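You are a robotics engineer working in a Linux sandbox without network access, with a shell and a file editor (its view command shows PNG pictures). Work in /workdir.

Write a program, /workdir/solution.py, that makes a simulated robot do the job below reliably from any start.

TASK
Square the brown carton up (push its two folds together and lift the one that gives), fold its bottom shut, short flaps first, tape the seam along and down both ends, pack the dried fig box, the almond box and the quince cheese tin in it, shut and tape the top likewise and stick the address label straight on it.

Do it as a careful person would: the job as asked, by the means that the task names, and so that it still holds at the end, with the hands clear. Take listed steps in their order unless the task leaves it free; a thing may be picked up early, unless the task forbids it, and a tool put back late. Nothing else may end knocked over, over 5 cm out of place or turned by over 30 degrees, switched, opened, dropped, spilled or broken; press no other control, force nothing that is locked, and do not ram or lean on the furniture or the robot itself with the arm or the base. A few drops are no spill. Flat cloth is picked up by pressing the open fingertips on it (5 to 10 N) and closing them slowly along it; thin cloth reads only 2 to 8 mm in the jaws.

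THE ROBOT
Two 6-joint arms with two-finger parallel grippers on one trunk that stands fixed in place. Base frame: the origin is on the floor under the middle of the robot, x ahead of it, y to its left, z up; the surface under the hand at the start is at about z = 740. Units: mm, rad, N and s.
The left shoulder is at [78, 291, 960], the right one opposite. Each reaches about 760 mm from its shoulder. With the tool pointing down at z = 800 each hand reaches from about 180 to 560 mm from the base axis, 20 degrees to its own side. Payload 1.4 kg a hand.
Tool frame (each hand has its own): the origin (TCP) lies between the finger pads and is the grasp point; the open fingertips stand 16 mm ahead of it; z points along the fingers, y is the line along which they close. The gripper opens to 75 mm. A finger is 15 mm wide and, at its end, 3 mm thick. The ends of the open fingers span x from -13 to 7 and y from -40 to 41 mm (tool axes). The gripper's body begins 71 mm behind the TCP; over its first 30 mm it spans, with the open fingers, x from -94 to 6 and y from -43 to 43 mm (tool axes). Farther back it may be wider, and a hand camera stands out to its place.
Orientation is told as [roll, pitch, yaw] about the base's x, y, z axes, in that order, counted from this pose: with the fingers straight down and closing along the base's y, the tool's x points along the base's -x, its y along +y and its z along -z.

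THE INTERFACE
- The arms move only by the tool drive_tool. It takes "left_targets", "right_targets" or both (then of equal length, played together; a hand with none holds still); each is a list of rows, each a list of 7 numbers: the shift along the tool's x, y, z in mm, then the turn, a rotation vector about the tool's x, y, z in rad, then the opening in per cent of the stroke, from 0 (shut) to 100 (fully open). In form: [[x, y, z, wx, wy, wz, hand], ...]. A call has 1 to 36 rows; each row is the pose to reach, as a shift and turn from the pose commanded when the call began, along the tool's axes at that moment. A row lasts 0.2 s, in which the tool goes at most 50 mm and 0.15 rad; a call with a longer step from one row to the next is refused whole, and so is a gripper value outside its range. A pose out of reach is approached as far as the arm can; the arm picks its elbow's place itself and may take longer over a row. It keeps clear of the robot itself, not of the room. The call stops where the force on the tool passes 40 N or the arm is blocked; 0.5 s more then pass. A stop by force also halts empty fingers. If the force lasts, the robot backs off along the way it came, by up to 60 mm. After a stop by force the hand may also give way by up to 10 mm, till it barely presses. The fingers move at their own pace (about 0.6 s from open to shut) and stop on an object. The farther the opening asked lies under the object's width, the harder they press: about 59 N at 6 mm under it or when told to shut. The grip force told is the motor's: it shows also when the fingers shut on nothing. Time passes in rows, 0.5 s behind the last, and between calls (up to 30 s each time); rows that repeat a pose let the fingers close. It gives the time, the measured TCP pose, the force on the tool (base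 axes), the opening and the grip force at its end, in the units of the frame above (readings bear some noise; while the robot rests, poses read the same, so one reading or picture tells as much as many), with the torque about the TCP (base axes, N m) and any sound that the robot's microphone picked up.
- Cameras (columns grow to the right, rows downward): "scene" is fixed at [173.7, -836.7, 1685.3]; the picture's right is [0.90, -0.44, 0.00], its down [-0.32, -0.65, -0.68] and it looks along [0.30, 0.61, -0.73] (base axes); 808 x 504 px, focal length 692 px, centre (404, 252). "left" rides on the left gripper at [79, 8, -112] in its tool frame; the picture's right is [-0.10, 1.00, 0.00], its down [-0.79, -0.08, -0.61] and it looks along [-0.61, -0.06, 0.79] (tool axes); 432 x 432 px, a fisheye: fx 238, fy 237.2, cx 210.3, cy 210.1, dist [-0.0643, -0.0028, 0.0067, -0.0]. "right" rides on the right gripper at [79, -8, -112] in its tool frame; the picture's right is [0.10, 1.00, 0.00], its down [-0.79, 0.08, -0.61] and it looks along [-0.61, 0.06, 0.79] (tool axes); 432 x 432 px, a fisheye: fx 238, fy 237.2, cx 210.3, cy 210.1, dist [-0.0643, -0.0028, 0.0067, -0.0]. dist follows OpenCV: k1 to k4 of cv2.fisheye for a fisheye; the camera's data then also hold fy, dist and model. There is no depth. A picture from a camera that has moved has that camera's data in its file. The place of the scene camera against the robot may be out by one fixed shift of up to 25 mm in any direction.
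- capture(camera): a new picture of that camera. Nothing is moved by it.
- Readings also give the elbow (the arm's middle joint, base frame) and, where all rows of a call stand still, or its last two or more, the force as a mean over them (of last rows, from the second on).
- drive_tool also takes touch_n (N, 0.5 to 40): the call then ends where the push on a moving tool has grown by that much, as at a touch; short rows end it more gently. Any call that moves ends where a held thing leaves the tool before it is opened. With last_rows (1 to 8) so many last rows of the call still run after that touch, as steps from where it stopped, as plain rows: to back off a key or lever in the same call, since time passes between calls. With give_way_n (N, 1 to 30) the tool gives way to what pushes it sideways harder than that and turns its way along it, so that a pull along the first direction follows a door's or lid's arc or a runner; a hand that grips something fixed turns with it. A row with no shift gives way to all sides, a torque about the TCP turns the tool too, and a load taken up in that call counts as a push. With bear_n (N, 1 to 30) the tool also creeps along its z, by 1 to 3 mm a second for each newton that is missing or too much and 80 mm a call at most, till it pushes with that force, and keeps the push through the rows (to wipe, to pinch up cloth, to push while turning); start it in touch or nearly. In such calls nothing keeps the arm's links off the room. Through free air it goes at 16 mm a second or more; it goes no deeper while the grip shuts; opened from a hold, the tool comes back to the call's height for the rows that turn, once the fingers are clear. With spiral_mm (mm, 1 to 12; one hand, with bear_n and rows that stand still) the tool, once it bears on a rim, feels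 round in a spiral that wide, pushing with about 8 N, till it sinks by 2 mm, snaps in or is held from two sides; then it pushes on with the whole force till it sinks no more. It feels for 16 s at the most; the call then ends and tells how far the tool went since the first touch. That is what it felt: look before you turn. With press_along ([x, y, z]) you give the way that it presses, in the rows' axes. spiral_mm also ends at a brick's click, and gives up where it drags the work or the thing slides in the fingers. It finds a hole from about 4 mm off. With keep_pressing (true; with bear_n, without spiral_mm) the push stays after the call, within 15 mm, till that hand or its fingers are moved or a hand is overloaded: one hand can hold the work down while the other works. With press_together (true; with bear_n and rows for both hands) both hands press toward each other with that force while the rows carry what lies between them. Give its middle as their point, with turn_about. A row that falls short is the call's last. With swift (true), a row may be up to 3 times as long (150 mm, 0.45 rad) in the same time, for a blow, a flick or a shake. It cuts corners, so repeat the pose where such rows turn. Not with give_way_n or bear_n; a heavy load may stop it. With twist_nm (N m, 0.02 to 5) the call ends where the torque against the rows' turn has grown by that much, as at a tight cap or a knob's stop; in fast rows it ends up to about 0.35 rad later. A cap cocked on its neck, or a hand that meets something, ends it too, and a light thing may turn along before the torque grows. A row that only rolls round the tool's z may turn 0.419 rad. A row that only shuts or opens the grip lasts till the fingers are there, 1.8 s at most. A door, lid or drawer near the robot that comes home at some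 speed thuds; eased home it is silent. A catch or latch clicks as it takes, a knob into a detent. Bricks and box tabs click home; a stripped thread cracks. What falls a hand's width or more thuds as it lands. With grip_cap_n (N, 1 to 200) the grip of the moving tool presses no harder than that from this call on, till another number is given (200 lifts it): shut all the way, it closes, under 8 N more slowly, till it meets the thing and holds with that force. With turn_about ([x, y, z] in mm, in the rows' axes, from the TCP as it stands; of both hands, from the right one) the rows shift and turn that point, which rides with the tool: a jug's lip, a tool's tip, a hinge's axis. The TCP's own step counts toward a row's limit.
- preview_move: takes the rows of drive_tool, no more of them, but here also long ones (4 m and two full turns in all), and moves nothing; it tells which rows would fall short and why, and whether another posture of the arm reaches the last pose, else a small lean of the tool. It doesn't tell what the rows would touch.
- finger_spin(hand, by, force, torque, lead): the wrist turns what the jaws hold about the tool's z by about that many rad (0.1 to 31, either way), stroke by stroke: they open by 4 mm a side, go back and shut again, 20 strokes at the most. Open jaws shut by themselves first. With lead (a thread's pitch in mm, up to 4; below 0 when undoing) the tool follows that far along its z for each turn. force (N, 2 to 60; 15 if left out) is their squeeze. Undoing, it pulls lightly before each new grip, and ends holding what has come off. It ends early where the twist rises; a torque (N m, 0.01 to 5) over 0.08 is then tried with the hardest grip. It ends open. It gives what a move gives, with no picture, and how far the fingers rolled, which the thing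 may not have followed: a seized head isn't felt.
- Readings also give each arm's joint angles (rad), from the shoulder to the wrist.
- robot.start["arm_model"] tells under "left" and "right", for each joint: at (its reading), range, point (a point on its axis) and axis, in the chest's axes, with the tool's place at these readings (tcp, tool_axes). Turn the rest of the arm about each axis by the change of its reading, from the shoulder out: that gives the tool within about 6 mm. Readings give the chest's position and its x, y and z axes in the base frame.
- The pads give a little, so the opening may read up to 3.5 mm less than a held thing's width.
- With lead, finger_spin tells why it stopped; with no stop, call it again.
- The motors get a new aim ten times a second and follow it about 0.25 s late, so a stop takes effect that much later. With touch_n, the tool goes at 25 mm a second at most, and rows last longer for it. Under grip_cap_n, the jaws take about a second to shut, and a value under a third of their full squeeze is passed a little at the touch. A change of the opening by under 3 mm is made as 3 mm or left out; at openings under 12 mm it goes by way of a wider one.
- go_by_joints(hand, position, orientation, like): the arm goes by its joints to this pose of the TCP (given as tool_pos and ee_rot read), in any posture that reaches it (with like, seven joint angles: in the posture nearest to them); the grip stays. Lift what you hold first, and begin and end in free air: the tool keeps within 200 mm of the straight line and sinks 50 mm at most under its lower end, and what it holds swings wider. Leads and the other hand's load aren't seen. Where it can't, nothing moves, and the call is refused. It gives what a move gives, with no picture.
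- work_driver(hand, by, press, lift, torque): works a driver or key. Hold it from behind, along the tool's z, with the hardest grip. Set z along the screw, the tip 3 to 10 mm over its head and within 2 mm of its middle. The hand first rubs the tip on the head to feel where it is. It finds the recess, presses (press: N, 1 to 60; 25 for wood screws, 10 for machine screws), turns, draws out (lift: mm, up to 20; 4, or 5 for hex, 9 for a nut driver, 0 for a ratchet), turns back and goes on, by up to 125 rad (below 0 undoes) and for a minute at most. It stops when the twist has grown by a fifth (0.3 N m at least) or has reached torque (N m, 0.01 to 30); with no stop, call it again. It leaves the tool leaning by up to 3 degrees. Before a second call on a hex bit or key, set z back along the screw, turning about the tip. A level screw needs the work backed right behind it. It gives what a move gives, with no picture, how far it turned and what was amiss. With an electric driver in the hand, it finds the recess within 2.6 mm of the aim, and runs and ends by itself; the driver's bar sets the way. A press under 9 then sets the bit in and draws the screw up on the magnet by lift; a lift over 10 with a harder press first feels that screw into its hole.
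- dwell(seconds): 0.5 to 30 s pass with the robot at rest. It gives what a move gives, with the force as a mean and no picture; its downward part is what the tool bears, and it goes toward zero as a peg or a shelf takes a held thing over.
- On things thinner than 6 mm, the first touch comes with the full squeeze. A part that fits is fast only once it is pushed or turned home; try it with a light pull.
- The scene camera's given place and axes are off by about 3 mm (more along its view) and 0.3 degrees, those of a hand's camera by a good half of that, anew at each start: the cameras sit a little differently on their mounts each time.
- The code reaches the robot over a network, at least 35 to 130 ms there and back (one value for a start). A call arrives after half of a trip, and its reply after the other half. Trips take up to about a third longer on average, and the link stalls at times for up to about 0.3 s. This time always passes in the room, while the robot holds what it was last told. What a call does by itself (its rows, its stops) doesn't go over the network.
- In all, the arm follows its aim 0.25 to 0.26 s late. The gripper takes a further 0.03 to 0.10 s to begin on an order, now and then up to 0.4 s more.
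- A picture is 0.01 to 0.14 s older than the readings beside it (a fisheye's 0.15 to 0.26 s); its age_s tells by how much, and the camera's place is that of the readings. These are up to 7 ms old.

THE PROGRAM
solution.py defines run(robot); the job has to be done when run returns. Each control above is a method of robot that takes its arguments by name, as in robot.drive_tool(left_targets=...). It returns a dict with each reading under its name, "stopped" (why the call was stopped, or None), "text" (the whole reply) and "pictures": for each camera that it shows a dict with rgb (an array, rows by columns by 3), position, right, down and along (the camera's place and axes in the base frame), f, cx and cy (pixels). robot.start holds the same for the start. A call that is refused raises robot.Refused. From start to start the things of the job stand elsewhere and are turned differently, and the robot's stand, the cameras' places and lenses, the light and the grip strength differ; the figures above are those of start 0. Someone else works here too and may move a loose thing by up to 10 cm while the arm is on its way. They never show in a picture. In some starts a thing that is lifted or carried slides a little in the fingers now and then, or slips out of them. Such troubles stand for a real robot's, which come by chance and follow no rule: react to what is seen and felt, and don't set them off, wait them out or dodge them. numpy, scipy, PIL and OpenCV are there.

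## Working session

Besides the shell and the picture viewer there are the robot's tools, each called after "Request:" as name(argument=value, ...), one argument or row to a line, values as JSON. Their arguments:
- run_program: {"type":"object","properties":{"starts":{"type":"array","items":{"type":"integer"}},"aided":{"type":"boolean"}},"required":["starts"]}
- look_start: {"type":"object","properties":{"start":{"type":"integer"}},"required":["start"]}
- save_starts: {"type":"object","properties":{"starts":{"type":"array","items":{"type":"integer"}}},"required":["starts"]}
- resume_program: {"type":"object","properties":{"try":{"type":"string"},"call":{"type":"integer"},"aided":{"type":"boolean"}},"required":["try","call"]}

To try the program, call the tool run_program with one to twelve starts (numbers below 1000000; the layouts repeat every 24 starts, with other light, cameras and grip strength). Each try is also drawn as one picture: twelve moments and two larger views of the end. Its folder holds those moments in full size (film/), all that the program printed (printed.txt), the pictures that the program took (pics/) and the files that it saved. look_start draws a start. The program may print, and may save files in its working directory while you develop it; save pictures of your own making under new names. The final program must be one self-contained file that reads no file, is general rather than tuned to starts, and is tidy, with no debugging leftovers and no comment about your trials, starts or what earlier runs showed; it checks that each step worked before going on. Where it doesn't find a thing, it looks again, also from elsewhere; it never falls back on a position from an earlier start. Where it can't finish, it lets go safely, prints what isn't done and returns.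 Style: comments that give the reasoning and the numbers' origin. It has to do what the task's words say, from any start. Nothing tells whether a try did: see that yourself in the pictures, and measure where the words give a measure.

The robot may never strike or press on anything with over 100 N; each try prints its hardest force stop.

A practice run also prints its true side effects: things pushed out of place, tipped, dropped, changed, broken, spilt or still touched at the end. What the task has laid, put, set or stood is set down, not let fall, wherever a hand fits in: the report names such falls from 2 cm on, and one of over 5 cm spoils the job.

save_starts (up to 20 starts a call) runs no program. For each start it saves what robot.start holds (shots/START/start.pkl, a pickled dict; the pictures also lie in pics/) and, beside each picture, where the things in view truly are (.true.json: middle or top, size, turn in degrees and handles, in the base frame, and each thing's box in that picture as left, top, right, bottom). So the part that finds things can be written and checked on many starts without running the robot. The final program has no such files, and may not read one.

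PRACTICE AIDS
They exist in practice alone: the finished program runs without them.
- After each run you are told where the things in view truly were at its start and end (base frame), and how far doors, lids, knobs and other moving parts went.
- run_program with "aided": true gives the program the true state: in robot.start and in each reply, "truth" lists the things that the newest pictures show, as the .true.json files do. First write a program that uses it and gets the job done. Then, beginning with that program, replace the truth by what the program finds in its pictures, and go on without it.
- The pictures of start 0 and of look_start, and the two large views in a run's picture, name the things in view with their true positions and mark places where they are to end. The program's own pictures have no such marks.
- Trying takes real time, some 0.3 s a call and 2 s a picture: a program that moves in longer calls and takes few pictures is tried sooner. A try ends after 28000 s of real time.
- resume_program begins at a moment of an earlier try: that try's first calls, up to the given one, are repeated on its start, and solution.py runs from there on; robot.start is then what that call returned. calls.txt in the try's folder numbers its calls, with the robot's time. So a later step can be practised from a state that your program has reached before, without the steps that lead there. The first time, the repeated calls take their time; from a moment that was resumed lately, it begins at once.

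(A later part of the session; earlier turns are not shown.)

```bash
cd /workdir && wc -l src/*.py && cat src/a_math.py src/b_rig.py
```

```text
   210 src/a_math.py
   444 src/b_rig.py
    95 src/c_model.py
   228 src/d_eye.py
   277 src/e_find.py
   149 src/f_look.py
   371 src/g_start.py
   229 src/h_flaps.py
   270 src/i_tape.py
    75 src/j_turn.py
    52 src/k_pack.py
   112 src/l_label.py
    57 src/m_job.py
  2569 total
import re
from contextlib import suppress
from copy import copy
from functools import wraps
from itertools import product

import cv2
import numpy as np
from scipy import ndimage
from scipy.optimize import least_squares
from scipy.spatial.transform import Rotation

# ---------------------------------------------------------------- geometry (mm, rad, N; base frame)

X, Y, Z = np.eye(3)
NOTHING = np.zeros(3)
DEG = np.pi / 180
TABLE = 740.0
DOWN = np.diag([-1.0, 1.0, -1.0])       # tool axes with the fingers straight down
HANDS = ('left', 'right')
SIDE = {'left': 1, 'right': -1}
OTHER = {'left': 'right', 'right': 'left'}


class GiveUp(Exception):
    """A step that cannot be done; the text says which."""


class Retry(GiveUp):
    """A step that went wrong, or whose thing was moved, and that may work when begun again."""


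def vec(*a):
    return np.array(a, float)


def norm(v):
    return float(np.linalg.norm(v))


def unit(v):
    return np.asarray(v, float) / np.linalg.norm(v)


def wrap(a, period=2 * np.pi):
    return (a + period / 2) % period - period / 2


def rot(v):
    return cv2.Rodrigues(np.asarray(v, float).reshape(3))[0]


def rotvec(R):
    return Rotation.from_matrix(R).as_rotvec()


def about(axis, angle):
    """Turn about base axis 0, 1 or 2; an array of angles gives an array of matrices."""
    angle = np.asarray(angle, float)
    R = np.zeros(angle.shape + (3, 3))
    i, j = (axis + 1) % 3, (axis + 2) % 3
    R[..., axis, axis] = 1
    R[..., i, i] = R[..., j, j] = np.cos(angle)
    R[..., j, i] = np.sin(angle)
    R[..., i, j] = -np.sin(angle)
    return R


def Rx(a):
    return about(0, a)


def Ry(a):
    return about(1, a)


def Rz(a):
    return about(2, a)


def heading(v):
    return float(np.arctan2(v[1], v[0]))


def level(a):
    return vec(np.cos(a), np.sin(a), 0)


def axes(z, x):
    """Tool axes with the fingers along z and the camera's side as near to x as can be."""
    z = unit(z)
    x = unit(x - z * np.dot(x, z))
    return np.column_stack([x, np.cross(z, x), z])


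# ---------------------------------------------------------------- the arms

# Link lengths and joint ranges, reduced from robot.start["arm_model"]; the right arm mirrors the left.
SHOULDER, UPPER, FORE, FORE_TILT, WRIST = 20.0, 264.0, 252.4, 0.2395, 74.0
WRIST_TO_TCP = vec(44.2, 0, 166)
RANGE = np.array([[-2.583, 3.019], [-1.535, 2.059], [0.035, 3.054], [-1.535, 1.535], [0.035, 3.106], [-2.059, 2.059]])


def mount(hand):
    return vec(60, 300 * SIDE[hand], 960)


def chain(hand, q):
    """TCP, tool axes, and a point on each joint's axis with that axis. Takes one posture or many."""
    s, q = SIDE[hand], np.moveaxis(np.asarray(q, float), -1, 0)
    A = Rz(-s * q[0])
    B = A @ Ry(q[1] + q[2] + q[3])
    C = B @ Rx(-s * (q[4] - np.pi / 2))
    R = C @ Rz(-s * q[5])
    shoulder = mount(hand) + A[..., 0] * SHOULDER
    elbow = shoulder + (A @ Ry(q[1]))[..., 2] * UPPER
    fore = elbow + (A @ Ry(q[1] + q[2] - FORE_TILT))[..., 2] * FORE
    wrist = fore + B[..., 2] * WRIST
    points = np.stack([0 * wrist + mount(hand), shoulder, elbow, fore, wrist, wrist], -2)
    turns = np.stack([-s * A[..., 2], A[..., 1], A[..., 1], A[..., 1], -s * B[..., 0], -s * C[..., 2]], -2)
    return wrist + R @ WRIST_TO_TCP, R, points, turns


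def fk(hand, q):
    return chain(hand, q)[:2]


def ik(hand, p, R):
    """Elbow-up posture for one pose or many, and how far (rad) it keeps from the joints' ends and a straight arm."""
    s = SIDE[hand]
    w = p - R @ WRIST_TO_TCP - mount(hand)
    swing = np.arctan2(w[..., 1], w[..., 0])
    z = np.einsum('...ji,...j->...i', Rz(swing), R[..., 2])
    aside = np.arcsin(np.clip(-z[..., 1], -1, 1))
    pitch = np.arctan2(z[..., 0], z[..., 2])
    pitch = np.where(pitch < -np.pi / 2, pitch + 2 * np.pi, pitch)
    out = np.hypot(w[..., 0], w[..., 1]) - SHOULDER - WRIST * np.sin(pitch)
    up = w[..., 2] - WRIST * np.cos(pitch)
    far = np.hypot(out, up)
    bend = np.arccos(np.clip((far ** 2 - UPPER ** 2 - FORE ** 2) / (2 * UPPER * FORE), -1, 1))
    q2 = np.arctan2(out, up) - np.arctan2(FORE * np.sin(bend), UPPER + FORE * np.cos(bend))
    q3 = bend + FORE_TILT
    M = np.swapaxes(Rz(swing) @ Ry(pitch) @ Rx(aside), -1, -2) @ R
    q = np.stack([-s * swing, q2, q3, pitch - q2 - q3, np.pi / 2 - s * aside,
                  -s * np.arctan2(M[..., 1, 0], M[..., 0, 0])], -1)
    margin = np.minimum(q - RANGE[:, 0], RANGE[:, 1] - q).min(-1)
    margin = np.minimum(margin, 1.4 - np.abs(aside))        # the wrist is singular at a quarter turn aside
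    return q, np.minimum(margin, bend - 0.25 - np.maximum(far - UPPER - FORE, 0) / 100)


def joint_torque(hand, q, force, point):
    """N m at each joint that make the tool push with this force at this point (tool frame)."""
    p, R, points, turns = chain(hand, q)
    return np.einsum('...ij,...j->...i', np.cross(turns, (p + R @ point)[..., None, :] - points), force) / 1000


# ---------------------------------------------------------------- what could collide

def finger_balls():
    """One finger as balls (x, y from its inner face, z, radius): a fin that widens toward the tool's -x."""
    balls = []
    for z, back, r in ((13.5, -10, 2.2), (8, -15, 2.8), (0, -22, 4), (-10, -31, 5.2), (-21, -43, 6.5),
                       (-33, -62, 8.5), (-44, -85, 9), (-58, -96, 12)):
        count = int(np.clip((6 - back) / (2.4 * r), 2, 4))
        balls += [(x, r, z, r) for x in np.linspace(back + r, 6 - r, count)]
    return np.array(balls)


FINGER = finger_balls()
PALM = np.array([(x, y, -72, 13) for x in (-82, -57, -32, -7) for y in (-30, 0, 30)]      # slide plate
                + [(-44, 0, z, 32) for z in (-105, -130, -160)] + [(-82, 0, -92, 14)]     # motor
                + [(x, 0, -117, 8) for x in (0, 20, 40, 60)] + [(87, 0, -121, 20)])       # camera on its rod


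def arm_balls(hand, q, gap, held=None):
    """Centres (..., n, 3) and radii of balls that cover the arm, the shoulder last; held adds balls in the tool frame."""
    p, R, points, turns = chain(hand, q)
    fingers = FINGER + vec(0, gap / 2, 0, 0)
    tool = np.vstack([fingers, fingers * vec(1, -1, 1, 1), PALM] + ([] if held is None else [held]))
    shoulder, elbow, fore, wrist = (points[..., i, :] for i in range(1, 5))
    knee = elbow + np.cross((fore - elbow) / FORE, turns[..., 1, :]) * 55      # the forearm is cranked at the elbow
    motor = -SIDE[hand] * turns[..., 4, :]
    links = ([(wrist - motor * 55, 38), ((fore + wrist) / 2, 36)]
             + [(knee + (fore - knee) * t, 38) for t in (1, 0.85, 0.7, 0.55, 0.4)] + [(knee + (fore - elbow) * 0.21, 56), (elbow, 56)]
             + [(shoulder + (elbow - shoulder) * t, 42) for t in (0.75, 0.5, 0.25, 0)])
    centres = np.concatenate([p[..., None, :] + np.einsum('...ij,kj->...ki', R, tool[:, :3]),
                              np.stack([c for c, _ in links], -2)], -2)
    return centres, np.r_[tool[:, 3], [r for _, r in links]]


class Box:
    """A block in the room: its middle, its axes as columns, and its full size."""

    def __init__(self, centre, R, size):
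        self.centre, self.R, self.half = np.asarray(centre, float), R, np.asarray(size, float) / 2

    def distance(self, points):
        d = np.abs((points - self.centre) @ self.R) - self.half
        return np.linalg.norm(np.maximum(d, 0), axis=-1) + np.minimum(d.max(-1), 0)

    def corners(self):
        signs = np.array([(i, j, k) for i in (-1, 1) for j in (-1, 1) for k in (-1, 1)])
        return self.centre + signs * self.half @ self.R.T


def apart(a, b):
    """For each posture of the balls a, the least gap to any of the balls b."""
    centres, radii = b[0].reshape(-1, 3), np.broadcast_to(b[1], b[0].shape[:-1]).ravel()
    d2 = (a[0] ** 2).sum(-1)[..., None] + (centres ** 2).sum(-1) - 2 * a[0] @ centres.T
    return (np.sqrt(np.maximum(d2, 0)) - radii - a[1][:, None]).min((-1, -2))


# ---------------------------------------------------------------- moving the arms

# Measured by reversing each joint in free air: how far it stays behind its command, and its play behind the reading.
DRAG = vec(0.28, 0.62, 0.52, 0.33, 0.48, 0.40) * DEG
PLAY = vec(0.18, 0.03, 0.03, 0.03, 0.06, 0.09) * DEG
RUB = vec(0, 0, 0, 0.11, 0.11, 0.11)         # the share of a carried load that adds to the wrist's friction
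STIFFNESS = vec(80, 80, 80, 10, 10, 10)      # N m/rad, from the give under known loads
TIP = vec(-1, 0, 16)                         # middle of the fingertips, tool frame
OPEN = 75.0
STAND = Box((-50, 0, 600), np.eye(3), (450, 1000, 600))     # the plate that carries the arms


def to(p=None, R=None, gap=None, push=None):
    """A waypoint: TCP, tool axes, opening (mm) and the force to press with; None keeps what was."""
    return [p, R, gap, push]


def tip_at(point, R, spot=TIP, gap=None, push=None):
    """The waypoint that puts a spot of the tool (or of what it holds) on a point."""
    return to(point - R @ spot, R, gap, push)


def backed(way, by, gap=None):
    """The waypoint this far back along the fingers."""
    return to(way[0] - by * way[1][:, 2], way[1], gap)


HIGH = to(vec(330, 440, 1280), axes(vec(1, 0.3, -0.3), -Z))       # where the left hand lets the right arm pass under it


def camera_axes(data):
    return np.column_stack([data['right'], data['down'], data['along']])


class Arm:
    """What is known of one arm. All poses but `sent` are true ones, with the reading errors taken out."""

    def __init__(self, hand):
        self.hand = hand
        self.offset, self.shift, self.eye = np.zeros(6), np.zeros(3), np.zeros(6)     # joints, base, camera mount
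        self.fixing = None              # the camera's place and axes in the tool frame, as told
        self.wood = (0.3, 0.6, 85)      # the table's redness, yellowness and brightness in this hand's camera
        self.sense = np.zeros(6)        # the way each joint last moved, -1 to 1
        self.trim = np.zeros(6)         # what is left of the following error
        self.gap, self.push, self.spot = OPEN, np.zeros(3), TIP
        self.load = None                # weight (N) and its place in the tool frame
        self.holding = self.held = None     # a held thing's name, and balls that cover it
        self.grip = None                # the hand's pose in that thing's frame
        self.width = None               # the opening on a held thing
        self.aim = self.sent = None
        self.unsure = False             # a stop has left the robot's command only roughly known

    def empty(self):
        self.load = self.holding = self.held = self.width = None
        self.spot = TIP

    def joints(self, p, R):
        return ik(self.hand, p - self.shift, R)[0]

    def pose(self, q):
        p, R = fk(self.hand, q)
        return p + self.shift, R

    def strain(self, q, push):
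        """How far the joints give under the load and a push."""
        torque = joint_torque(self.hand, q, push, self.spot)
        if self.load is not None:
            torque = torque + joint_torque(self.hand, q, self.load[0] * Z, self.load[1])
        return torque / STIFFNESS

    def lead(self, q, sense, push):
        """How far the command has to lie beyond a true posture: reading error, strain and friction."""
        strain = self.strain(q, push)
        return (DRAG + PLAY + RUB * abs(strain) * (self.load is not None)) * sense + strain + self.trim - self.offset

    def reach(self, p, R, push=NOTHING):
        """Margin (rad) to the joints' ends, which hold for the command."""
        q, margin = ik(self.hand, p - self.shift, R)
        if np.min(margin) < -0.1:
            return -1.0
        return float(np.min(ik(self.hand, *fk(self.hand, q - self.offset + self.strain(q, push)))[1]))

    def balls(self, q, gap=None):
        gap = self.gap if gap is None else gap
        centres, radii = arm_balls(self.hand, q, max(gap, self.width or 0), self.held)
        return centres + self.shift, radii

    def commanded(self, q, push, gap=None):
        """The arm as the robot's own guard sees it, which refuses rows that bring the two within some 15 mm."""
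        return arm_balls(self.hand, q - self.offset + self.strain(q, push), self.gap if gap is None else gap)

    def along(self, ways):
        """The postures and pushes of a list of waypoints."""
        return (self.joints(np.array([w[0] for w in ways]), np.array([w[1] for w in ways])),
                np.array([NOTHING if w[3] is None else w[3] for w in ways]))


class Rig:
    """Both arms, driven in true poses, and the things that free moves keep away from."""

    def __init__(self, robot):
        self.robot, self.reply = robot, robot.start
        self.carton, self.table, self.things = None, None, {}
        self.homes = {}                 # where each thing lay when it was first lifted
        self.touched = set()            # the flaps that may have been bent since they were last seen
        self.arm = {h: Arm(h) for h in HANDS}
        self.rng = np.random.default_rng(0)
        for h in HANDS:
            self.arm[h].sent = self.arm[h].aim = p, R = self.read(h)
            self.arm[h].fixing = (self.reply['pictures'][h]['position'] - p) @ R, R.T @ camera_axes(self.reply['pictures'][h])

    def read(self, hand):
        roll, pitch, yaw = self.reply[hand + '_ee_rot']
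        return vec(*self.reply[hand + '_tool_pos']), Rz(yaw) @ Ry(pitch) @ Rx(roll) @ DOWN

    def posture(self, hand):
        arm = self.arm[hand]
        return ik(hand, *self.read(hand))[0] + arm.offset - PLAY * arm.sense

    def at(self, hand):
        return self.arm[hand].pose(self.posture(hand))

    def point(self, hand, spot=TIP):
        p, R = self.at(hand)
        return p + R @ spot

    def miss(self, hand):
        """How far the hand's spot stands from its aim. A push that meets nothing takes it 3 mm a newton too far."""
        arm = self.arm[hand]
        return self.point(hand, arm.spot) - arm.aim[0] - arm.aim[1] @ arm.spot

    def opening(self, hand):
        return self.reply[hand + '_grip_width']

    def wait(self, seconds):
        self.reply = self.robot.dwell(seconds=seconds)

    def check_grip(self, hand, what):
        """The pads give, so a held thing reads up to 3.5 mm narrower than it is."""
        if not -min(6, 0.8 * self.arm[hand].width) < self.opening(hand) - self.arm[hand].width < 5:
            raise Retry(f'the {what} is not in the {hand} hand')

    def grip(self, hand, gap, cap=200):
        self.reply = self.robot.drive_tool(**{hand + '_targets': [[0, 0, 0, 0, 0, 0, gap / OPEN * 100]]},
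                                           grip_cap_n=cap)
        self.arm[hand].gap = gap

    def steps(self, ways, speed, turn):
        """Cuts the waypoints of one or both hands into rows that keep in step."""
< truncated lines 377-396 >
... + r[-1:] * hold for h, r in rows.items()})

    def move(self, hand, *ways, **options):
        self.go(**{hand: list(ways)}, **options)

    def shift(self, hand, by, **options):
        self.move(hand, to(self.arm[hand].aim[0] + by), **options)

    def commands(self, rows):
        """For each row: the pose to send, the joints' sense, and its number. A step that the lead makes too long is split."""
        plan = {h: [] for h in rows}
        state = {h: (self.arm[h].joints(*self.arm[h].aim), self.arm[h].sense, ik(h, *self.arm[h].sent)[0])
                 for h in rows}
        for i in range(min(35, *map(len, rows.values()))):
            new, parts = {}, 1
            for h, (before, sense, sent) in state.items():
                q = self.arm[h].joints(*rows[h][i][:2])
                sense = np.clip(sense + (q - before) / (0.15 * DEG), -1, 1)
                new[h] = q, sense, q + self.arm[h].lead(q, sense, rows[h][i][3])
                (p0, R0), (p1, R1) = fk(h, sent), fk(h, new[h][2])
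                parts = max(parts, int(np.ceil(max(norm(p1 - p0) / 47, norm(rotvec(R0.T @ R1)) / 0.125))))
            for h in rows:
                plan[h] += [(*fk(h, q), new[h][1], i) for q in np.linspace(state[h][2], new[h][2], parts + 1)[1:]]
            state = new
        return plan

    def braced(self, hand, entry, row):
        """The same posture with the big joints pulling against their friction and the wrist resting on its own.

        The robot takes the arm for blocked if a call ends with the tool more than 25 mm and 4 mm a newton behind
        its command. The gun on a level hand just about does that; braced, the lag is less and the force reads more.
        """
        arm, (p, R, sense, i) = self.arm[hand], entry
        q = arm.joints(*row[:2])
        strain = arm.strain(q, row[3])
        if arm.load is None or norm(fk(hand, q + strain)[0] - fk(hand, q)[0]) < 25:
            return entry
        new = np.where(abs(strain * STIFFNESS) > 0.3, np.sign(strain) * (1, 1, 1, -2, -1, -1), sense)
        return *fk(hand, ik(hand, p, R)[0] + arm.lead(q, new, row[3]) - arm.lead(q, sense, row[3])), new, i

    def play(self, rows):
        """Sends the rows. A stop ends the step, but for the robot's notice that something has left an empty hand."""
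        while all(rows.values()):
            plan, targets = self.commands(rows), {}
            # A call ends before it has turned by 1.9 rad, where rotation vectors stop adding up well.
            count = min(35, *(np.argmax([norm(rotvec(self.arm[h].sent[1].T @ R)) > 1.9 for _, R, *_ in plan[h]] + [True])
                              for h in plan))
            for h in plan:
                following = plan[h][count][3] if plan[h][count:] else plan[h][-1][3] + 1
                plan[h] = plan[h][:count]
                if any(self.arm[k].load for k in plan):
                    plan[h].append(self.braced(h, plan[h][-1], rows[h][plan[h][-1][3]]))
                p0, R0 = self.arm[h].sent
                targets[h + '_targets'] = [[*R0.T @ (p - p0), *rotvec(R0.T @ R), rows[h][i][2] / OPEN * 100]
                                           for p, R, _, i in plan[h]]
            self.reply = self.robot.drive_tool(**targets)
            short = [str(text) for key, text in self.reply.items() if 'out of reach' in key]
            stopped = self.reply['stopped'] or ' '.join(short)
            row = re.search(r'row (\d+)', stopped)
            for h in plan:
                arm, done = self.arm[h], plan[h][:int(row.group(1))] if row else plan[h]
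                start = done[-2][:2] if done[1:] else arm.sent
                p, R, arm.sense, i = done[-1]
                arm.sent, arm.aim, (arm.gap, arm.push) = (p, R), rows[h][i][:2], rows[h][i][2:]
                if stopped:
                    self.after_stop(h, start, 'measured one' in stopped)
                    following = i
            if stopped and ('left the tool' not in stopped or any(self.arm[h].width for h in rows)):
                raise Retry(stopped)
            rows = {h: rest[following:] for h, rest in rows.items()}

    def after_stop(self, hand, start, reset):
        """A stop leaves the command on the row's line as far as the tool got, or puts it on the measured pose."""
        arm, (p, R) = self.arm[hand], self.read(hand)
        arm.unsure = True
        if reset:
            arm.sent, arm.push = (p, R), np.zeros(3)
        else:
            line, spin = arm.sent[0] - start[0], rotvec(start[1].T @ arm.sent[1])
            got = ((p - start[0]) @ line + 9e4 * rotvec(start[1].T @ R) @ spin) / max(line @ line + 9e4 * spin @ spin, 1e-9)
            arm.sent = start[0] + line * got, start[1] @ rot(spin * np.clip(got, 0, 1))
        q = ik(hand, *arm.sent)[0]
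        arm.aim = arm.pose(q - arm.lead(q + arm.offset, arm.sense, arm.push))

    def feel(self, hand):
        """The force with which the hand's spot presses, from how far the soft joints stay behind their aim."""
        arm, q = self.arm[hand], self.posture(hand)
        levers = np.array([joint_torque(hand, q, axis, arm.spot) for axis in (X, Y, Z)]).T / STIFFNESS[:, None]
        return arm.push + np.linalg.lstsq(levers, arm.joints(*arm.aim) - q, rcond=None)[0]

    def settle(self, hand):
        """In free air: takes out what is left of the following error."""
        arm = self.arm[hand]
        arm.trim = np.clip(arm.trim + arm.joints(*arm.aim) - self.posture(hand), -0.1, 0.1)
        self.move(hand, to(), hold=1)

    def anchor(self, hand):
        """In free air: sets the robot's command to a known pose, as all rows count from it."""
        arm = self.arm[hand]
        with suppress(self.robot.Refused):
            self.reply = self.robot.go_by_joints(hand=hand, position=arm.sent[0].tolist(), like=self.reply[hand + '_joint angles'],
                                                 orientation=Rotation.from_matrix(arm.sent[1] @ DOWN).as_euler('xyz').tolist())
            arm.unsure = False

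    # -- free moves

    def room(self, without=()):
        """The boxes of the carton's boards and of all things on the table, but for the named ones."""
        without = [*without, *(arm.holding for arm in self.arm.values())]
        boxes = [box for name, box in self.things.items() if name not in without]
        return boxes + (self.carton.boxes(without) if self.carton else [])

    def clearance(self, hand, q, boxes, gap=None, other=True, push=NOTHING):
        """For each posture, the least gap to the table, the stand, the boxes and, with a margin, the other arm.

        other is True for the other arm where it stands, or the waypoints that it is going to pass.
        """
        arm, mate = self.arm[hand], self.arm[OTHER[hand]]
        centres, radii = arm.balls(q, gap)
        gaps = [centres[..., 2] - radii - TABLE] + [b.distance(centres) - radii for b in boxes]
        least = np.minimum(np.min(gaps, 0).min(-1), (STAND.distance(centres - arm.shift) - radii)[..., :-2].min(-1))
        if other:
            ways = [to(*mate.aim, mate.gap, mate.push)] if other is True else other
            theirs, pushes = mate.along(ways)
            least = np.min([least, apart((centres, radii), mate.balls(theirs, ways[0][2])) - 10,
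                            apart(arm.commanded(q, push, gap), mate.commanded(theirs, pushes, ways[0][2])) - 20], 0)
        return least

    def judge(self, hand, ways, boxes, gap=None, other=True):
        """Least joint margin (rad) and least gap (mm) over a list of waypoints."""
        q, push = self.arm[hand].along(ways)
        reach = self.arm[hand].reach(np.array([w[0] for w in ways]), np.array([w[1] for w in ways]), push)
        return reach, float(self.clearance(hand, q, boxes, gap, other, push).min()) if reach >= 0 else -1e3

    def choose(self, hand, options, plan, boxes, gap=None, room=8, other=True):
        """The option whose waypoints leave 0.15 rad at the joints and `room` mm around the arm, or come nearest.

        Each option begins with its cost, in shares of these margins; `plan` makes the waypoints of the rest.
        Returns the share that is reached, and the option.
        """
        best = -np.inf, -np.inf, None
        for cost, *option in sorted(options, key=lambda o: o[0]):
            if 1 - cost <= best[0]:
                break
            reach, clear = self.judge(hand, plan(*option), boxes, gap, other)
            share = min(reach / 0.15, clear / room, 1)
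            if share - cost > best[0]:
                best = share - cost, share, option
        return best[1:]

    def route(self, hand, goal, gap):
        """A path in joint space that keeps 20 mm off everything, or less close to its two ends."""
        arm, boxes = self.arm[hand], self.room()
        start = arm.joints(*arm.aim)
        ends = [(q, float(self.clearance(hand, q, boxes, gap))) for q in (start, goal)]
        reach = min(0.03, arm.reach(*arm.aim) - 1e-3, arm.reach(*arm.pose(goal)) - 1e-3)

        def free(a, b):
            q = np.linspace(a, b, int(np.abs(b - a).max() / 0.03) + 2)
            need = np.min([np.full(len(q), 20.0)] + [c - 1 + 15 * np.abs(q - e).max(1) for e, c in ends], 0)
            p, R = arm.pose(q)
            return (np.abs(arm.joints(p, R) - q).max() < 1e-3 and arm.reach(p, R) >= reach
                    and bool((self.clearance(hand, q, boxes, gap) >= need).all()))

        if free(start, goal):
            return [start, goal]
        # Two trees grow toward each other (RRT-connect); the path is then cut short.
        trees = [[(start, None)], [(goal, None)]]
        low, high = np.minimum(start, goal) - 0.7, np.maximum(start, goal) + 0.7
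        for attempt in range(1500):
            mine, theirs = trees[attempt % 2], trees[1 - attempt % 2]
            wish = self.rng.uniform(np.maximum(low, RANGE[:, 0]), np.minimum(high, RANGE[:, 1]))
            near = min(mine, key=lambda node: norm(node[0] - wish))
            new = near[0] + (wish - near[0]) * min(1, self.rng.uniform(0.08, 0.6) / norm(wish - near[0]))
            if not free(near[0], new):
                continue
            mine.append((new, near))
            meet = min(theirs, key=lambda node: norm(node[0] - new))
            if free(new, meet[0]):
                break
        else:
            raise Retry(f'the {hand} arm finds no free way')
        halves = []
        for node in ((mine[-1], meet) if attempt % 2 == 0 else (meet, mine[-1])):
            halves.append([])
            while node:
                halves[-1].append(node[0])
                node = node[1]
        path = halves[0][::-1] + halves[1]
        for _ in range(40):
            i, j = sorted(self.rng.integers(0, len(path) - 1, 2))
            a, b = (path[k] + (path[k + 1] - path[k]) * self.rng.random() for k in (i, j))
            if i < j and free(a, b):
                path = path[:i + 1] + [a, b] + path[j + 1:]
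        return path

    def travel(self, hand, way, pace=1.0):
        """Takes one hand to a waypoint through free air. The fingers open only there, where room was planned for them."""
        arm = self.arm[hand]
        gap = arm.gap if way[2] is None else way[2]
        if arm.reach(way[0], way[1]) < 0.02:
            raise GiveUp(f'the {hand} arm cannot reach {np.round(way[0])}')
        if arm.unsure:
            self.anchor(hand)
        arm.trim = np.zeros(6)
        path = self.route(hand, arm.joints(way[0], way[1]), arm.gap)
        fine = np.vstack([np.linspace(a, b, 40) for a, b in zip(path, path[1:])])
        p, R = arm.pose(fine)
        turn = np.linalg.norm(Rotation.from_matrix(np.swapaxes(R[:-1], 1, 2) @ R[1:]).as_rotvec(), axis=1)
        # Rows of 36 mm or 0.11 rad leave room for the lead under the call's limits; the ends are eased.
        cost = np.r_[0, np.cumsum(np.maximum(np.linalg.norm(np.diff(p, axis=0), axis=1) / 36, turn / 0.11))] / pace
        share = np.r_[0.5, np.ones(max(int(np.ceil(cost[-1] - 1.1)), 0)), 0.6]
        marks = np.cumsum(share) / share.sum() * cost[-1]
        p, R = arm.pose(np.column_stack([np.interp(marks, cost, column) for column in fine.T]))
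        rows = [(a, b, min(gap, arm.gap), NOTHING) for a, b in zip(p, R)]
        self.play({hand: rows + [(p[-1], R[-1], gap, NOTHING)] * int(gap > arm.gap)})

    def come(self, hand, way):
        """Travels to a waypoint and comes to rest exactly there."""
        self.travel(hand, way)
        self.settle(hand)

    def rest(self, *hands):
        """Takes the hands to their own sides, above all things and out of each other's way."""
        for hand in hands:
            place = vec(310, 330 * SIDE[hand], 985)
            if norm(self.arm[hand].aim[0] - place) > 30:
                self.travel(hand, to(place, DOWN, self.arm[hand].gap if self.arm[hand].width else OPEN))

    def back_off(self, hand):
        """After trouble: stops pressing, lets go of any flap, and takes the straight way out that has most room."""
        arm = self.arm[hand]
        if arm.width and self.opening(hand) < arm.width - 8:
            if arm.holding in self.things:        # it has slipped out, and is looked for under the hand first
                thing = self.things[arm.holding]
                below = self.point(hand, arm.load[1])
                self.things[arm.holding] = thing.at(vec(*below[:2], thing.p[2]), thing.yaw)
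            arm.empty()
        elif arm.width and not arm.holding:
            arm.empty()
            self.grip(hand, 35)
        arm.trim, (p, R) = np.zeros(6), self.at(hand)
        ways = [[to(p + unit(d) * far, R) for far in (15, 35, 60)]
                for d in [Z, -R[:, 2]] + [lift * Z + level(a) for lift in (0.3, 1.5) for a in np.arange(8) * np.pi / 4]]
        room = lambda way: sum(min(self.judge(hand, [w], self.room())[1], 30) for w in way)
        if self.clearance(hand, self.posture(hand), self.room()) < 15 or arm.push.any():
            self.move(hand, to(push=NOTHING), max(ways, key=room)[-1], speed=10)


def persistent(step):
    """Lets a step begin again when it meets trouble. Each step starts from what was last seen."""
    @wraps(step)
    def tries(rig, *args):
        for _ in range(5):
            try:
                return step(rig, *args)
            except Retry as trouble:
                last = trouble
                recover(rig)
        raise GiveUp(str(last))
    return tries


def recover(rig):
    """Frees both hands and looks at the carton. A hand that is stopped again gets another turn."""
    for _ in range(3):
        for hand in HANDS * 2:
            with suppress(Retry):
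                rig.back_off(hand)
        with suppress(Retry):
            if rig.arm['right'].aim[0][1] > 50:       # it lies under the left arm, which has to make way first
                rig.travel('left', HIGH)
                rig.rest('right')
            return look(rig, 'left' if rig.arm['right'].holding or rig.arm['left'].aim[0][1] < 200 else 'right')
```

```bash
cd /workdir && cat src/g_start.py
```

```text
# ---------------------------------------------------------------- making room

# The carton is worked on in the middle, where both hands reach; nothing loose stays here.
WORK_ZONE = Box((480, -75, TABLE), np.eye(3), (400, 490, 400))


def outline(boxes):
    return np.vstack([box_shape([box])[0][::3] for box in boxes])


def crowding(points, boxes, room):
    """0 if the points keep this far off all boxes, 1 if they touch one, and more if they lie in it."""
    return max(0.0, 1 - min(box.distance(points).min() for box in boxes) / room)


def overhang(rig, points, margin):
    return max(0.0, 1 + rig.table.distance(points).max() / margin)


def grip_on(size, pitch, off, tilt=0.0):
    """The hand's pose in the frame of a box or tin: across its width, with the tips 16 mm below its top."""
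    R = Rx(tilt) @ axes(vec(np.sin(pitch), 0, -np.cos(pitch)), X)
    return vec(off, 0, size[2] / 2 - 16) - R @ TIP, R


def on_thing(thing, grip, above=0.0, gap=None):
    return to(thing.p + thing.R @ grip[0] + Z * above, thing.R @ grip[1], gap)


def down_to(thing, grip):
    return [on_thing(thing, grip, 70), on_thing(thing, grip)]


def carry(rig, hand, name, grip):
    """Tells the arm what it holds: its width, its weight, and balls that cover it."""
    arm, inside = rig.arm[hand], lambda p: (p - grip[0]) @ grip[1]
    if name == 'gun':
        balls, arm.width, arm.load, arm.spot = GUN_BALLS, HANDLE_WIDTH, (4.3, inside(vec(0, -15, 0))), inside(ROLLER)
    else:
        x, y, r = GOODS[name] / 2
        balls = np.array([(a, b, 0, r + 2) for a in np.linspace(r - x, x - r, 4) for b in (r - y, y - r)])
        arm.width, arm.load = 2 * y, (1.5, inside(NOTHING))
    arm.holding, arm.grip, arm.held = name, grip, np.c_[inside(balls[:, :3]), balls[:, 3]]


def measure_grip(rig, hand):
    """Sees how the held thing lies in the hand now: between flat jaws it can slide two ways and pivot."""
    arm = rig.arm[hand]
    name, (place, turn) = arm.holding, arm.grip
    rig.check_grip(hand, name)
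    colour, shape = ('brown', ROLL) if name == 'gun' else (KINDS[name].colour, KINDS[name].shape)
    picture = snap(rig, hand, True)
    p, R = arm.pose(picture.reading + arm.offset)

    def seen(x):
        own = R @ rot(vec(0, x[3], 0)) @ turn.T
        return placed(shape, p + R @ x[:3] - own @ place, own)

    fits = [refine(picture, colour, seen, (slide, 0, 0, 0), (6, 1.5, 3, 0.08), 12) for slide in (0, -12, 12, -24, 24)]
    fit = max(fits, key=lambda fit: fit.score)
    if fit.share > 0.7 and fit.matched > 15:
        turn = turn @ rot(vec(0, -fit.x[3], 0))
        carry(rig, hand, name, (place - turn @ fit.x[:3], turn))
    return fit


def opening_for(name):
    return 50 if name == 'gun' else OPEN


def take(rig, hand, name, grip):
    """Lifts a thing off the table. The card boxes and the tin get half the grip that the gun needs."""
    rig.rest(OTHER[hand])
    rig.come(hand, on_thing(rig.things[name], grip, 70, opening_for(name)))
    thing = find(rig, hand, name)
    rig.move(hand, on_thing(thing, grip, 45), on_thing(thing, grip), speed=12, hold=1)
    rig.grip(hand, 0, 200 if name == 'gun' else 30)
    carry(rig, hand, name, grip)
    try:
        rig.check_grip(hand, name)
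    except Retry:
        rig.arm[hand].empty()
        rig.grip(hand, opening_for(name))
        rig.move(hand, on_thing(thing, grip, 70), speed=12)
        raise
    rig.homes.setdefault(name, thing)
    rig.move(hand, on_thing(thing, grip, 40), speed=10, hold=1)
    rig.check_grip(hand, name)


def put(rig, hand, thing):
    """Sets the held thing down where `thing` says. The arm takes off its weight before the fingers open."""
    rig.come(hand, on_thing(thing, rig.arm[hand].grip, 40))
    measure_grip(rig, hand)
    grip = rig.arm[hand].grip
    rig.move(hand, on_thing(thing, grip, 25), on_thing(thing, grip, 1), speed=7)
    rig.arm[hand].empty()
    rig.move(hand, to(), hold=1)
    rig.grip(hand, opening_for(thing.name))
    rig.things[thing.name] = thing
    rig.move(hand, on_thing(thing, grip, 70), speed=20)


def put_back(rig, hand):
    """Empties a hand that trouble has left holding something."""
    if rig.arm[hand].holding in rig.things:
        put(rig, hand, rig.things[rig.arm[hand].holding])


def both_ends(thing):
    """A box looks the same from both ends, a tin from all sides."""
    return [thing.at(thing.p, thing.yaw + turn * DEG) for turn in range(0, 360, 20 if thing.name == 'tin' else 180)]


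def pull_out(rig, name):
    """Slides one of the goods away from what hems it in, under the shut fingertips."""
    hand, thing, others = OWNER[name], rig.things[name], rig.room([name])
    points, top = outline([thing]), thing.p + Z * GOODS[name][2] / 2
    by = min((level(a * DEG) * far for a, far in product(range(0, 360, 15), (30, 50, 70, 90))),
             key=lambda by: sum(crowding(points + by * t, others, 45 * t) for t in (0.3, 0.6, 1))
             + overhang(rig, points + by, 15) + norm(by) / 300)

    def ways(R):
        stages = [(0, 50, None), (0, 8, None), (0, 0, None), (0, -1, -6 * Z), (1, -1, -6 * Z + 2.5 * unit(by)), (1, 0, NOTHING), (1, 50, None)]
        return [tip_at(top + by * t + Z * height, R, TIP_END, 0, push) for t, height, push in stages]

    options = [(np.hypot(a, b) / 100, rot(vec(a, b, 0) * DEG) @ Rz(roll * DEG) @ DOWN)
               for a, b, roll in product((0, -10, 10, -20, 20), (0, -10, 10, -20, 20), range(-180, 180, 30))]
    rig.arm[hand].spot = TIP_END
    R, = rig.choose(hand, options, ways, others, 0, room=12, other=False)[1]
    rig.rest(OTHER[hand])
    rig.come(hand, ways(R)[0])
    top += (find(rig, hand, name).p - thing.p) * (1, 1, 0)
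    rig.move(hand, *ways(R)[1:], speed=6, hold=1)
    rig.things[name] = thing.at(thing.p + by, thing.yaw)
    rig.things[name] = search(rig, hand, name, thing.p + by)


def easiest_grip(rig, name):
    """The grip on one of the goods that leaves the hand most room, 3 mm at least. It is not lifted from under the label."""
    for _ in range(3):
        options = [(abs(pitch) / 150 + abs(off) / 200 + abs(tilt) / 40, thing, grip_on(GOODS[name], pitch * DEG, off, tilt * DEG))
                   for thing, pitch, off, tilt in product(both_ends(rig.things[name]), (0, -15, 15, -30), (0, -20, 20), (0, -10, 10))
                   if name != 'tin' or not (off or tilt)]
        share, (rig.things[name], grip) = rig.choose(OWNER[name], options, down_to, rig.room([name]), OPEN, other=False)
        if share > 3 / 8 and not crowding(outline([rig.things[name]]), [rig.things['label']], 5):
            return grip
        pull_out(rig, name)
    raise GiveUp(f'the hand has no room to take the {name}')


@persistent
def set_aside(rig, name, keep_out):
    """Moves one of the goods, unless it lies outside these boxes and so that the hand can take it for packing."""
    hand, packing = OWNER[name], packing_grip(name)
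    put_back(rig, hand)
    others, now = rig.room([name]), rig.things[name]
    fixed = [box for key, box in rig.things.items() if key != name]

    def cost(thing):
        points = outline([thing])
        return crowding(points, keep_out, 20) + crowding(points, fixed, 45) / 2 + overhang(rig, points, 15)

    if cost(now) < 0.3 and rig.choose(hand, [(0, t) for t in both_ends(now)], lambda t: down_to(t, packing), others, OPEN,
                                      other=False)[0] > 0.7:
        return
    grip, options = easiest_grip(rig, name), []
    for x, y, turn in product(range(290, 541, 25), range(210, 621, 25), (-60, -30, 0, 30, 60)):
        p = vec(x, y * SIDE[hand], KINDS[name].height)
        thing = now.at(p, heading(mount(hand) - p) + turn * DEG)
        options.append((cost(thing) + norm(p - now.p) / 3000 + abs(turn) / 1000, thing))
    place, = rig.choose(hand, options, lambda t: down_to(t, packing) + down_to(t, grip), others, OPEN, other=False)[1]
    take(rig, hand, name, grip)
    put(rig, hand, place)


# ---------------------------------------------------------------- squaring the carton up

def flat_room(c):
    """The room that squaring takes: the carton flat, and with its left wall rising and leaning over."""
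    return [box for skew in (FLAT, SQUARE, 135 * DEG) for box in c.raised(skew).boxes()]


def flat_place(rig):
    """Where the flat carton is squared: its flaps' edge on the table, in reach of both hands, off the fixed things."""
    fixed = [rig.things[name] for name in ('label', 'leaflet', 'gun')]
    points = outline(flat_room(lying_flat((0, 0), 0)))[::2]

    def cost(x, y):
        moved = points + vec(x, y, 0)
        return (crowding(moved, fixed, 30) + overhang(rig, moved[moved[:, 2] < TABLE + 5], 12)
                + np.hypot(x - 470, y + 120) / 400)

    return vec(*min(product(range(430, 511, 10), range(-180, -79, 10)), key=lambda xy: cost(*xy))), 0.0


def sliding_way(rig, place):
    """The carton's middle and yaw on its way to a place, by a bend that keeps it off the fixed things."""
    c, fixed = rig.carton, [rig.things[name] for name in ('label', 'leaflet', 'gun')]
    rim = (outline(c.boxes())[::2] - c.p) @ Rz(c.yaw)

    def poses(bend):
        return [(c.p + vec(*place[0] - c.p[:2], 0) * t + bend * np.sin(np.pi * t), c.yaw + wrap(place[1] - c.yaw) * t)
                for t in np.linspace(0, 1, 7)]

    def cost(bend):
        return norm(bend) / 200 + sum(crowding(p + rim @ Rz(yaw).T, fixed, 20) for p, yaw in poses(bend))

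    return poses(min((vec(x, y, 0) for x, y in product((0, -20, -40, -60), (0, -30, 30))), key=cost))


@persistent
def drag(rig, place):
    """Slides the flat or shut carton with one open hand on it: the tips grip three times as well as the table does."""
    def ways(spot, roll, lean, *stages):
        R = Rz(roll) @ DOWN @ Ry(-lean)
        return [tip_at(p + Rz(yaw) @ spot + Z * height, Rz(yaw) @ R, TIP, OPEN, push) for (p, yaw), height, push in stages]

    flat = rig.carton.skew < 30 * DEG
    spots = ([vec(x, y, BOARD + SHORT / 2 * np.sin(FLAT)) for x, y in product((0, -45, 45), (-25, -75))] if flat else
             [vec(0, y, LID) for y in (-25, 25)])
    # The carton stays some 4 degrees behind the hand's turn.
    beyond = lambda: (place[0], place[1] + np.clip(wrap(place[1] - rig.carton.yaw), -4 * DEG, 4 * DEG))
    path = sliding_way(rig, beyond())
    options = [(norm(spot[:2] - (0, -25)) / 400 + lean / 100, spot, roll * DEG, lean * DEG)
               for spot, roll, lean in product(spots, range(-180, 180, 30), (0, 12, 24))]
    plan = lambda *o: ways(*o, (path[0], 60, None), (path[-1], 60, None), *[(pose, 0, -10 * Z) for pose in path[::2]])
    plans = {h: rig.choose(h, options, plan, list(rig.things.values()), OPEN, other=False) for h in HANDS}
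    hand = 'right' if plans['right'][0] > plans['left'][0] - 0.2 else 'left'
    how = plans[hand][1]
    put_back(rig, hand)
    rig.rest(OTHER[hand])
    rig.come(hand, *ways(*how, (path[0], 60, None)))
    confirm(rig, hand)
    path = sliding_way(rig, beyond())
    rig.move(hand, *ways(*how, (path[0], 10, None)), speed=15)
    rig.move(hand, *ways(*how, (path[0], 0, None), (path[0], -1, -10 * Z)), speed=4)
    # The table's friction, 0.27 of the 13 N on it, is pushed for in advance: the soft wrist would trail by 15 mm.
    drags = [(b, -1, -10 * Z + 3 * (b[0] - a[0]) / max(norm(b[0] - a[0]), 8)) for a, b in zip(path, path[1:])]
    rig.move(hand, *ways(*how, *drags), speed=8, turn=0.05, hold=1)
    rig.carton = rig.carton.moved(*place)
    rig.move(hand, *ways(*how, (path[-1], 0, NOTHING), (path[-1], 60, None)), speed=15, hold=1)
    look(rig, hand)


def stands_at(c, place, within):
    """Whether the carton is within so many mm of the place, and a quarter as many degrees."""
    return norm(c.p[:2] - place[0]) < within and abs(wrap(c.yaw - place[1])) < within * 0.25 * DEG


def slide(rig, place, within):
    for _ in range(3):
        if not stands_at(rig.carton, place, within):
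            drag(rig, place)


@persistent
def square(rig):
    """Opens the flat carton. Its creases are too stiff for a push between the folds alone, so the left hand pins the
    lower layer while the right one lifts the fold that gives and pushes it toward the other.

    The walls spring back by 55 degrees, so they are taken to their stop at 135.
    """
    def frame():
        """Origin on the lower wall's inner face, at the fold that stays; x away, y left, z up."""
        c = rig.carton
        A = c.R @ Ry(SQUARE)
        return c.wall('near')[0] + A @ vec(0, LONG / 2, BOARD / 2), A

    # The long flap below stands out 3.5 mm beyond the short one on it. The shut tips' far corner goes onto that lip.
    corner, heel = vec(-3, 2.5, 16), vec(-3, -14.5, 16)

    def pin(ahead, height, lean, push=None):
        p, A = frame()
        R = A @ axes(vec(np.sin(lean), 0, -np.cos(lean)), Y)
        return tip_at(p + A @ vec(ahead - RIM, -120, height), R, corner, 0, None if push is None else A @ push)

    def fold(angle, radius, out, push, lean, swing):
        """The fingers, 25 mm apart, take the fold between them and swing so that the camera passes the left hand."""
        (p, A), late = frame(), np.clip(angle / (60 * DEG) - 1, 0, 1)
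        R = A @ Rz(20 * DEG * late + swing) @ Rx(lean) @ Rz(-25 * DEG * late) @ DOWN
        outward = vec(0, -np.cos(angle), np.sin(angle))
        return tip_at(p + A @ (vec(-110, -LONG, -out) + radius * outward), R, heel, 25, -push * A @ outward)

    # While the fold lies low it would slip off the slanting finger, but for the push toward the other fold.
    first = rig.carton.skew - FLAT
    arc = [(a, 141 if a < 100 * DEG else 136, 3.5, np.interp(a / DEG, [20, 55], [3.5, 0]))
           for a in np.arange(first + 5 * DEG, 137 * DEG, 5 * DEG)]
    things = list(rig.things.values())
    rig.arm['left'].spot, rig.arm['right'].spot = corner, heel
    lean, = rig.choose('left', [(abs(a - 40) / 50, a * DEG) for a in (30, 35, 40, 45)],
                       lambda a: [pin(0, 50, a), pin(0, 12, a, -14 * Z)], things, 0, room=5, other=False)[1]
    options = [(abs(a - 35) / 50 + abs(b) / 60, a * DEG, b * DEG) for a, b in product((25, 35, 45), range(-20, 21, 10))]
    how = rig.choose('right', options, lambda *o: [fold(first, 162, -8, 0, *o)] + [fold(*a, *o) for a in arc[2::4]],
                     things, 25, other=[pin(4, 0, lean, -14 * Z)])[1]
    rig.come('right', fold(first, 162, -70, 0, *how))
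    confirm(rig, 'right')
    rig.move('right', fold(first, 162, -8, 0, *how), speed=12)
    seen = rig.carton
    rig.come('left', pin(-8, 40, lean))
    confirm(rig, 'left')
    # The tips come in level with the upper layer's edge and go 3 mm too far: they or the carton give way.
    rig.move('left', pin(-8, 4.5, lean), speed=8)
    rig.settle('left')
    rig.move('left', pin(6.5, 4.5, lean), speed=3, hold=1)
    rig.move('left', pin(5, 0, lean), pin(4, -0.5, lean, vec(2, 0, -14)), speed=2, hold=1)
    rig.carton = seen
    rig.move('right', fold(first, 158, 5.5, 0, *how), fold(first, 143, 5.5, 0, *how), fold(first, 141, 5, 3.5, *how), speed=3, hold=1)
    rig.move('right', *[fold(*a, *how) for a in arc[:7]], speed=4)
    rig.move('right', *[fold(*a, *how) for a in arc[6:]], speed=8, hold=2)
    rig.wait(30)              # a crease that is held bent springs back less
    rig.move('right', *[fold(a * DEG, 136, 3.5, 0, *how) for a in range(130, 80, -5)], speed=10)
    A = frame()[1]
    rig.shift('right', A @ vec(0, -15, 50), speed=12)
    rig.carton = seen.raised(80 * DEG)
    rig.move('left', to(push=NOTHING), to(rig.arm['left'].aim[0] + A @ vec(-8, 0, 55)), speed=12, hold=1)
    for hand in HANDS:
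        rig.arm[hand].spot = TIP
    if look(rig, 'right').skew < 62 * DEG:
        raise Retry('the carton does not stay square')


@persistent
def stand_up(rig, xy, yaw):
    """Lifts the lying carton by its upper long flap and stands it on its other end. The flap hardly bends."""
    goal = standing(xy, yaw, False).but(skew=rig.carton.skew)

    def ways(side, tilt, lean, off):
        # A level hand is too near the shoulder, so it comes slanting down and the carton tips up into the grip.
        c = rig.carton
        start, end = (flap_hold(k, 'far', side, -3 * DEG, lean, off) for k in (c, goal))
        R0 = flap_hold(c, 'far', side, -tilt, lean, off)[1]
        corners = (np.vstack([box.corners() for box in c.boxes()]) - start[0]) @ start[1]
        path = [to(start[0] + c.R[:, 2] * 48, R0, 50), to(start[0], R0), to(start[0] + 8 * Z, R0), to(start[0] + 58 * Z, R0)]
        for t in np.linspace(0, 1, 9)[1:]:
            p, R = start[0] + (end[0] - start[0]) * t, R0 @ rot(rotvec(R0.T @ end[1]) * t)
            path.append(to(vec(*p[:2], TABLE + 28 - (corners @ R[2]).min()), R))
        return path + [end, flap_hold(goal, 'far', side, 0, lean, off)]

    options = lambda hand: [(abs(tilt - 22) / 60 + abs(lean - 52) / 100 + abs(off - 40) / 300, SIDE[hand], tilt * DEG, lean * DEG, off)
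                            for tilt, lean, off in product((20, 25, 30, 35), range(40, 77, 6), (10, 40, 70))]
    plans = {h: rig.choose(h, options(h), ways, list(rig.things.values()), 50, other=False) for h in HANDS}
    hand = max(HANDS, key=lambda h: plans[h][0])
    how = plans[hand][1]
    rig.arm[hand].spot = NOTHING
    rig.rest(OTHER[hand])
    rig.come(hand, ways(*how)[0])
    confirm(rig, hand)
    path = ways(*how)
    rig.move(hand, path[1], speed=10)
    grip_flap(rig, hand, to(path[2][0], gap=0))
    rig.move(hand, *path[3:-2], speed=12, turn=0.08, hold=1)
    rig.carton = goal
    rig.move(hand, *path[-2:], speed=5, turn=0.06, hold=1)
    leave_flap(rig, hand)
    look(rig, hand)


def open_carton(rig):
    """Clears the middle of the table, brings the flat carton there, squares it up and stands it bottom up."""
    park_gun(rig)
    place = flat_place(rig)
    swept = [Box(p, Rz(yaw), (2 * RIM + 30, LONG + SHORT + 30, 200)) for p, yaw in sliding_way(rig, place)]
    fold = Box(vec(*place[0] - (110, 185), TABLE), np.eye(3), (120, 90, 200))       # where the right hand comes down
    for name in sorted(GOODS, key=lambda name: -rig.things['label'].distance(rig.things[name].p)):
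        set_aside(rig, name, swept + [WORK_ZONE, fold])
    slide(rig, place, 18)
    square(rig)
    stand_up(rig, *BOTTOM)
```

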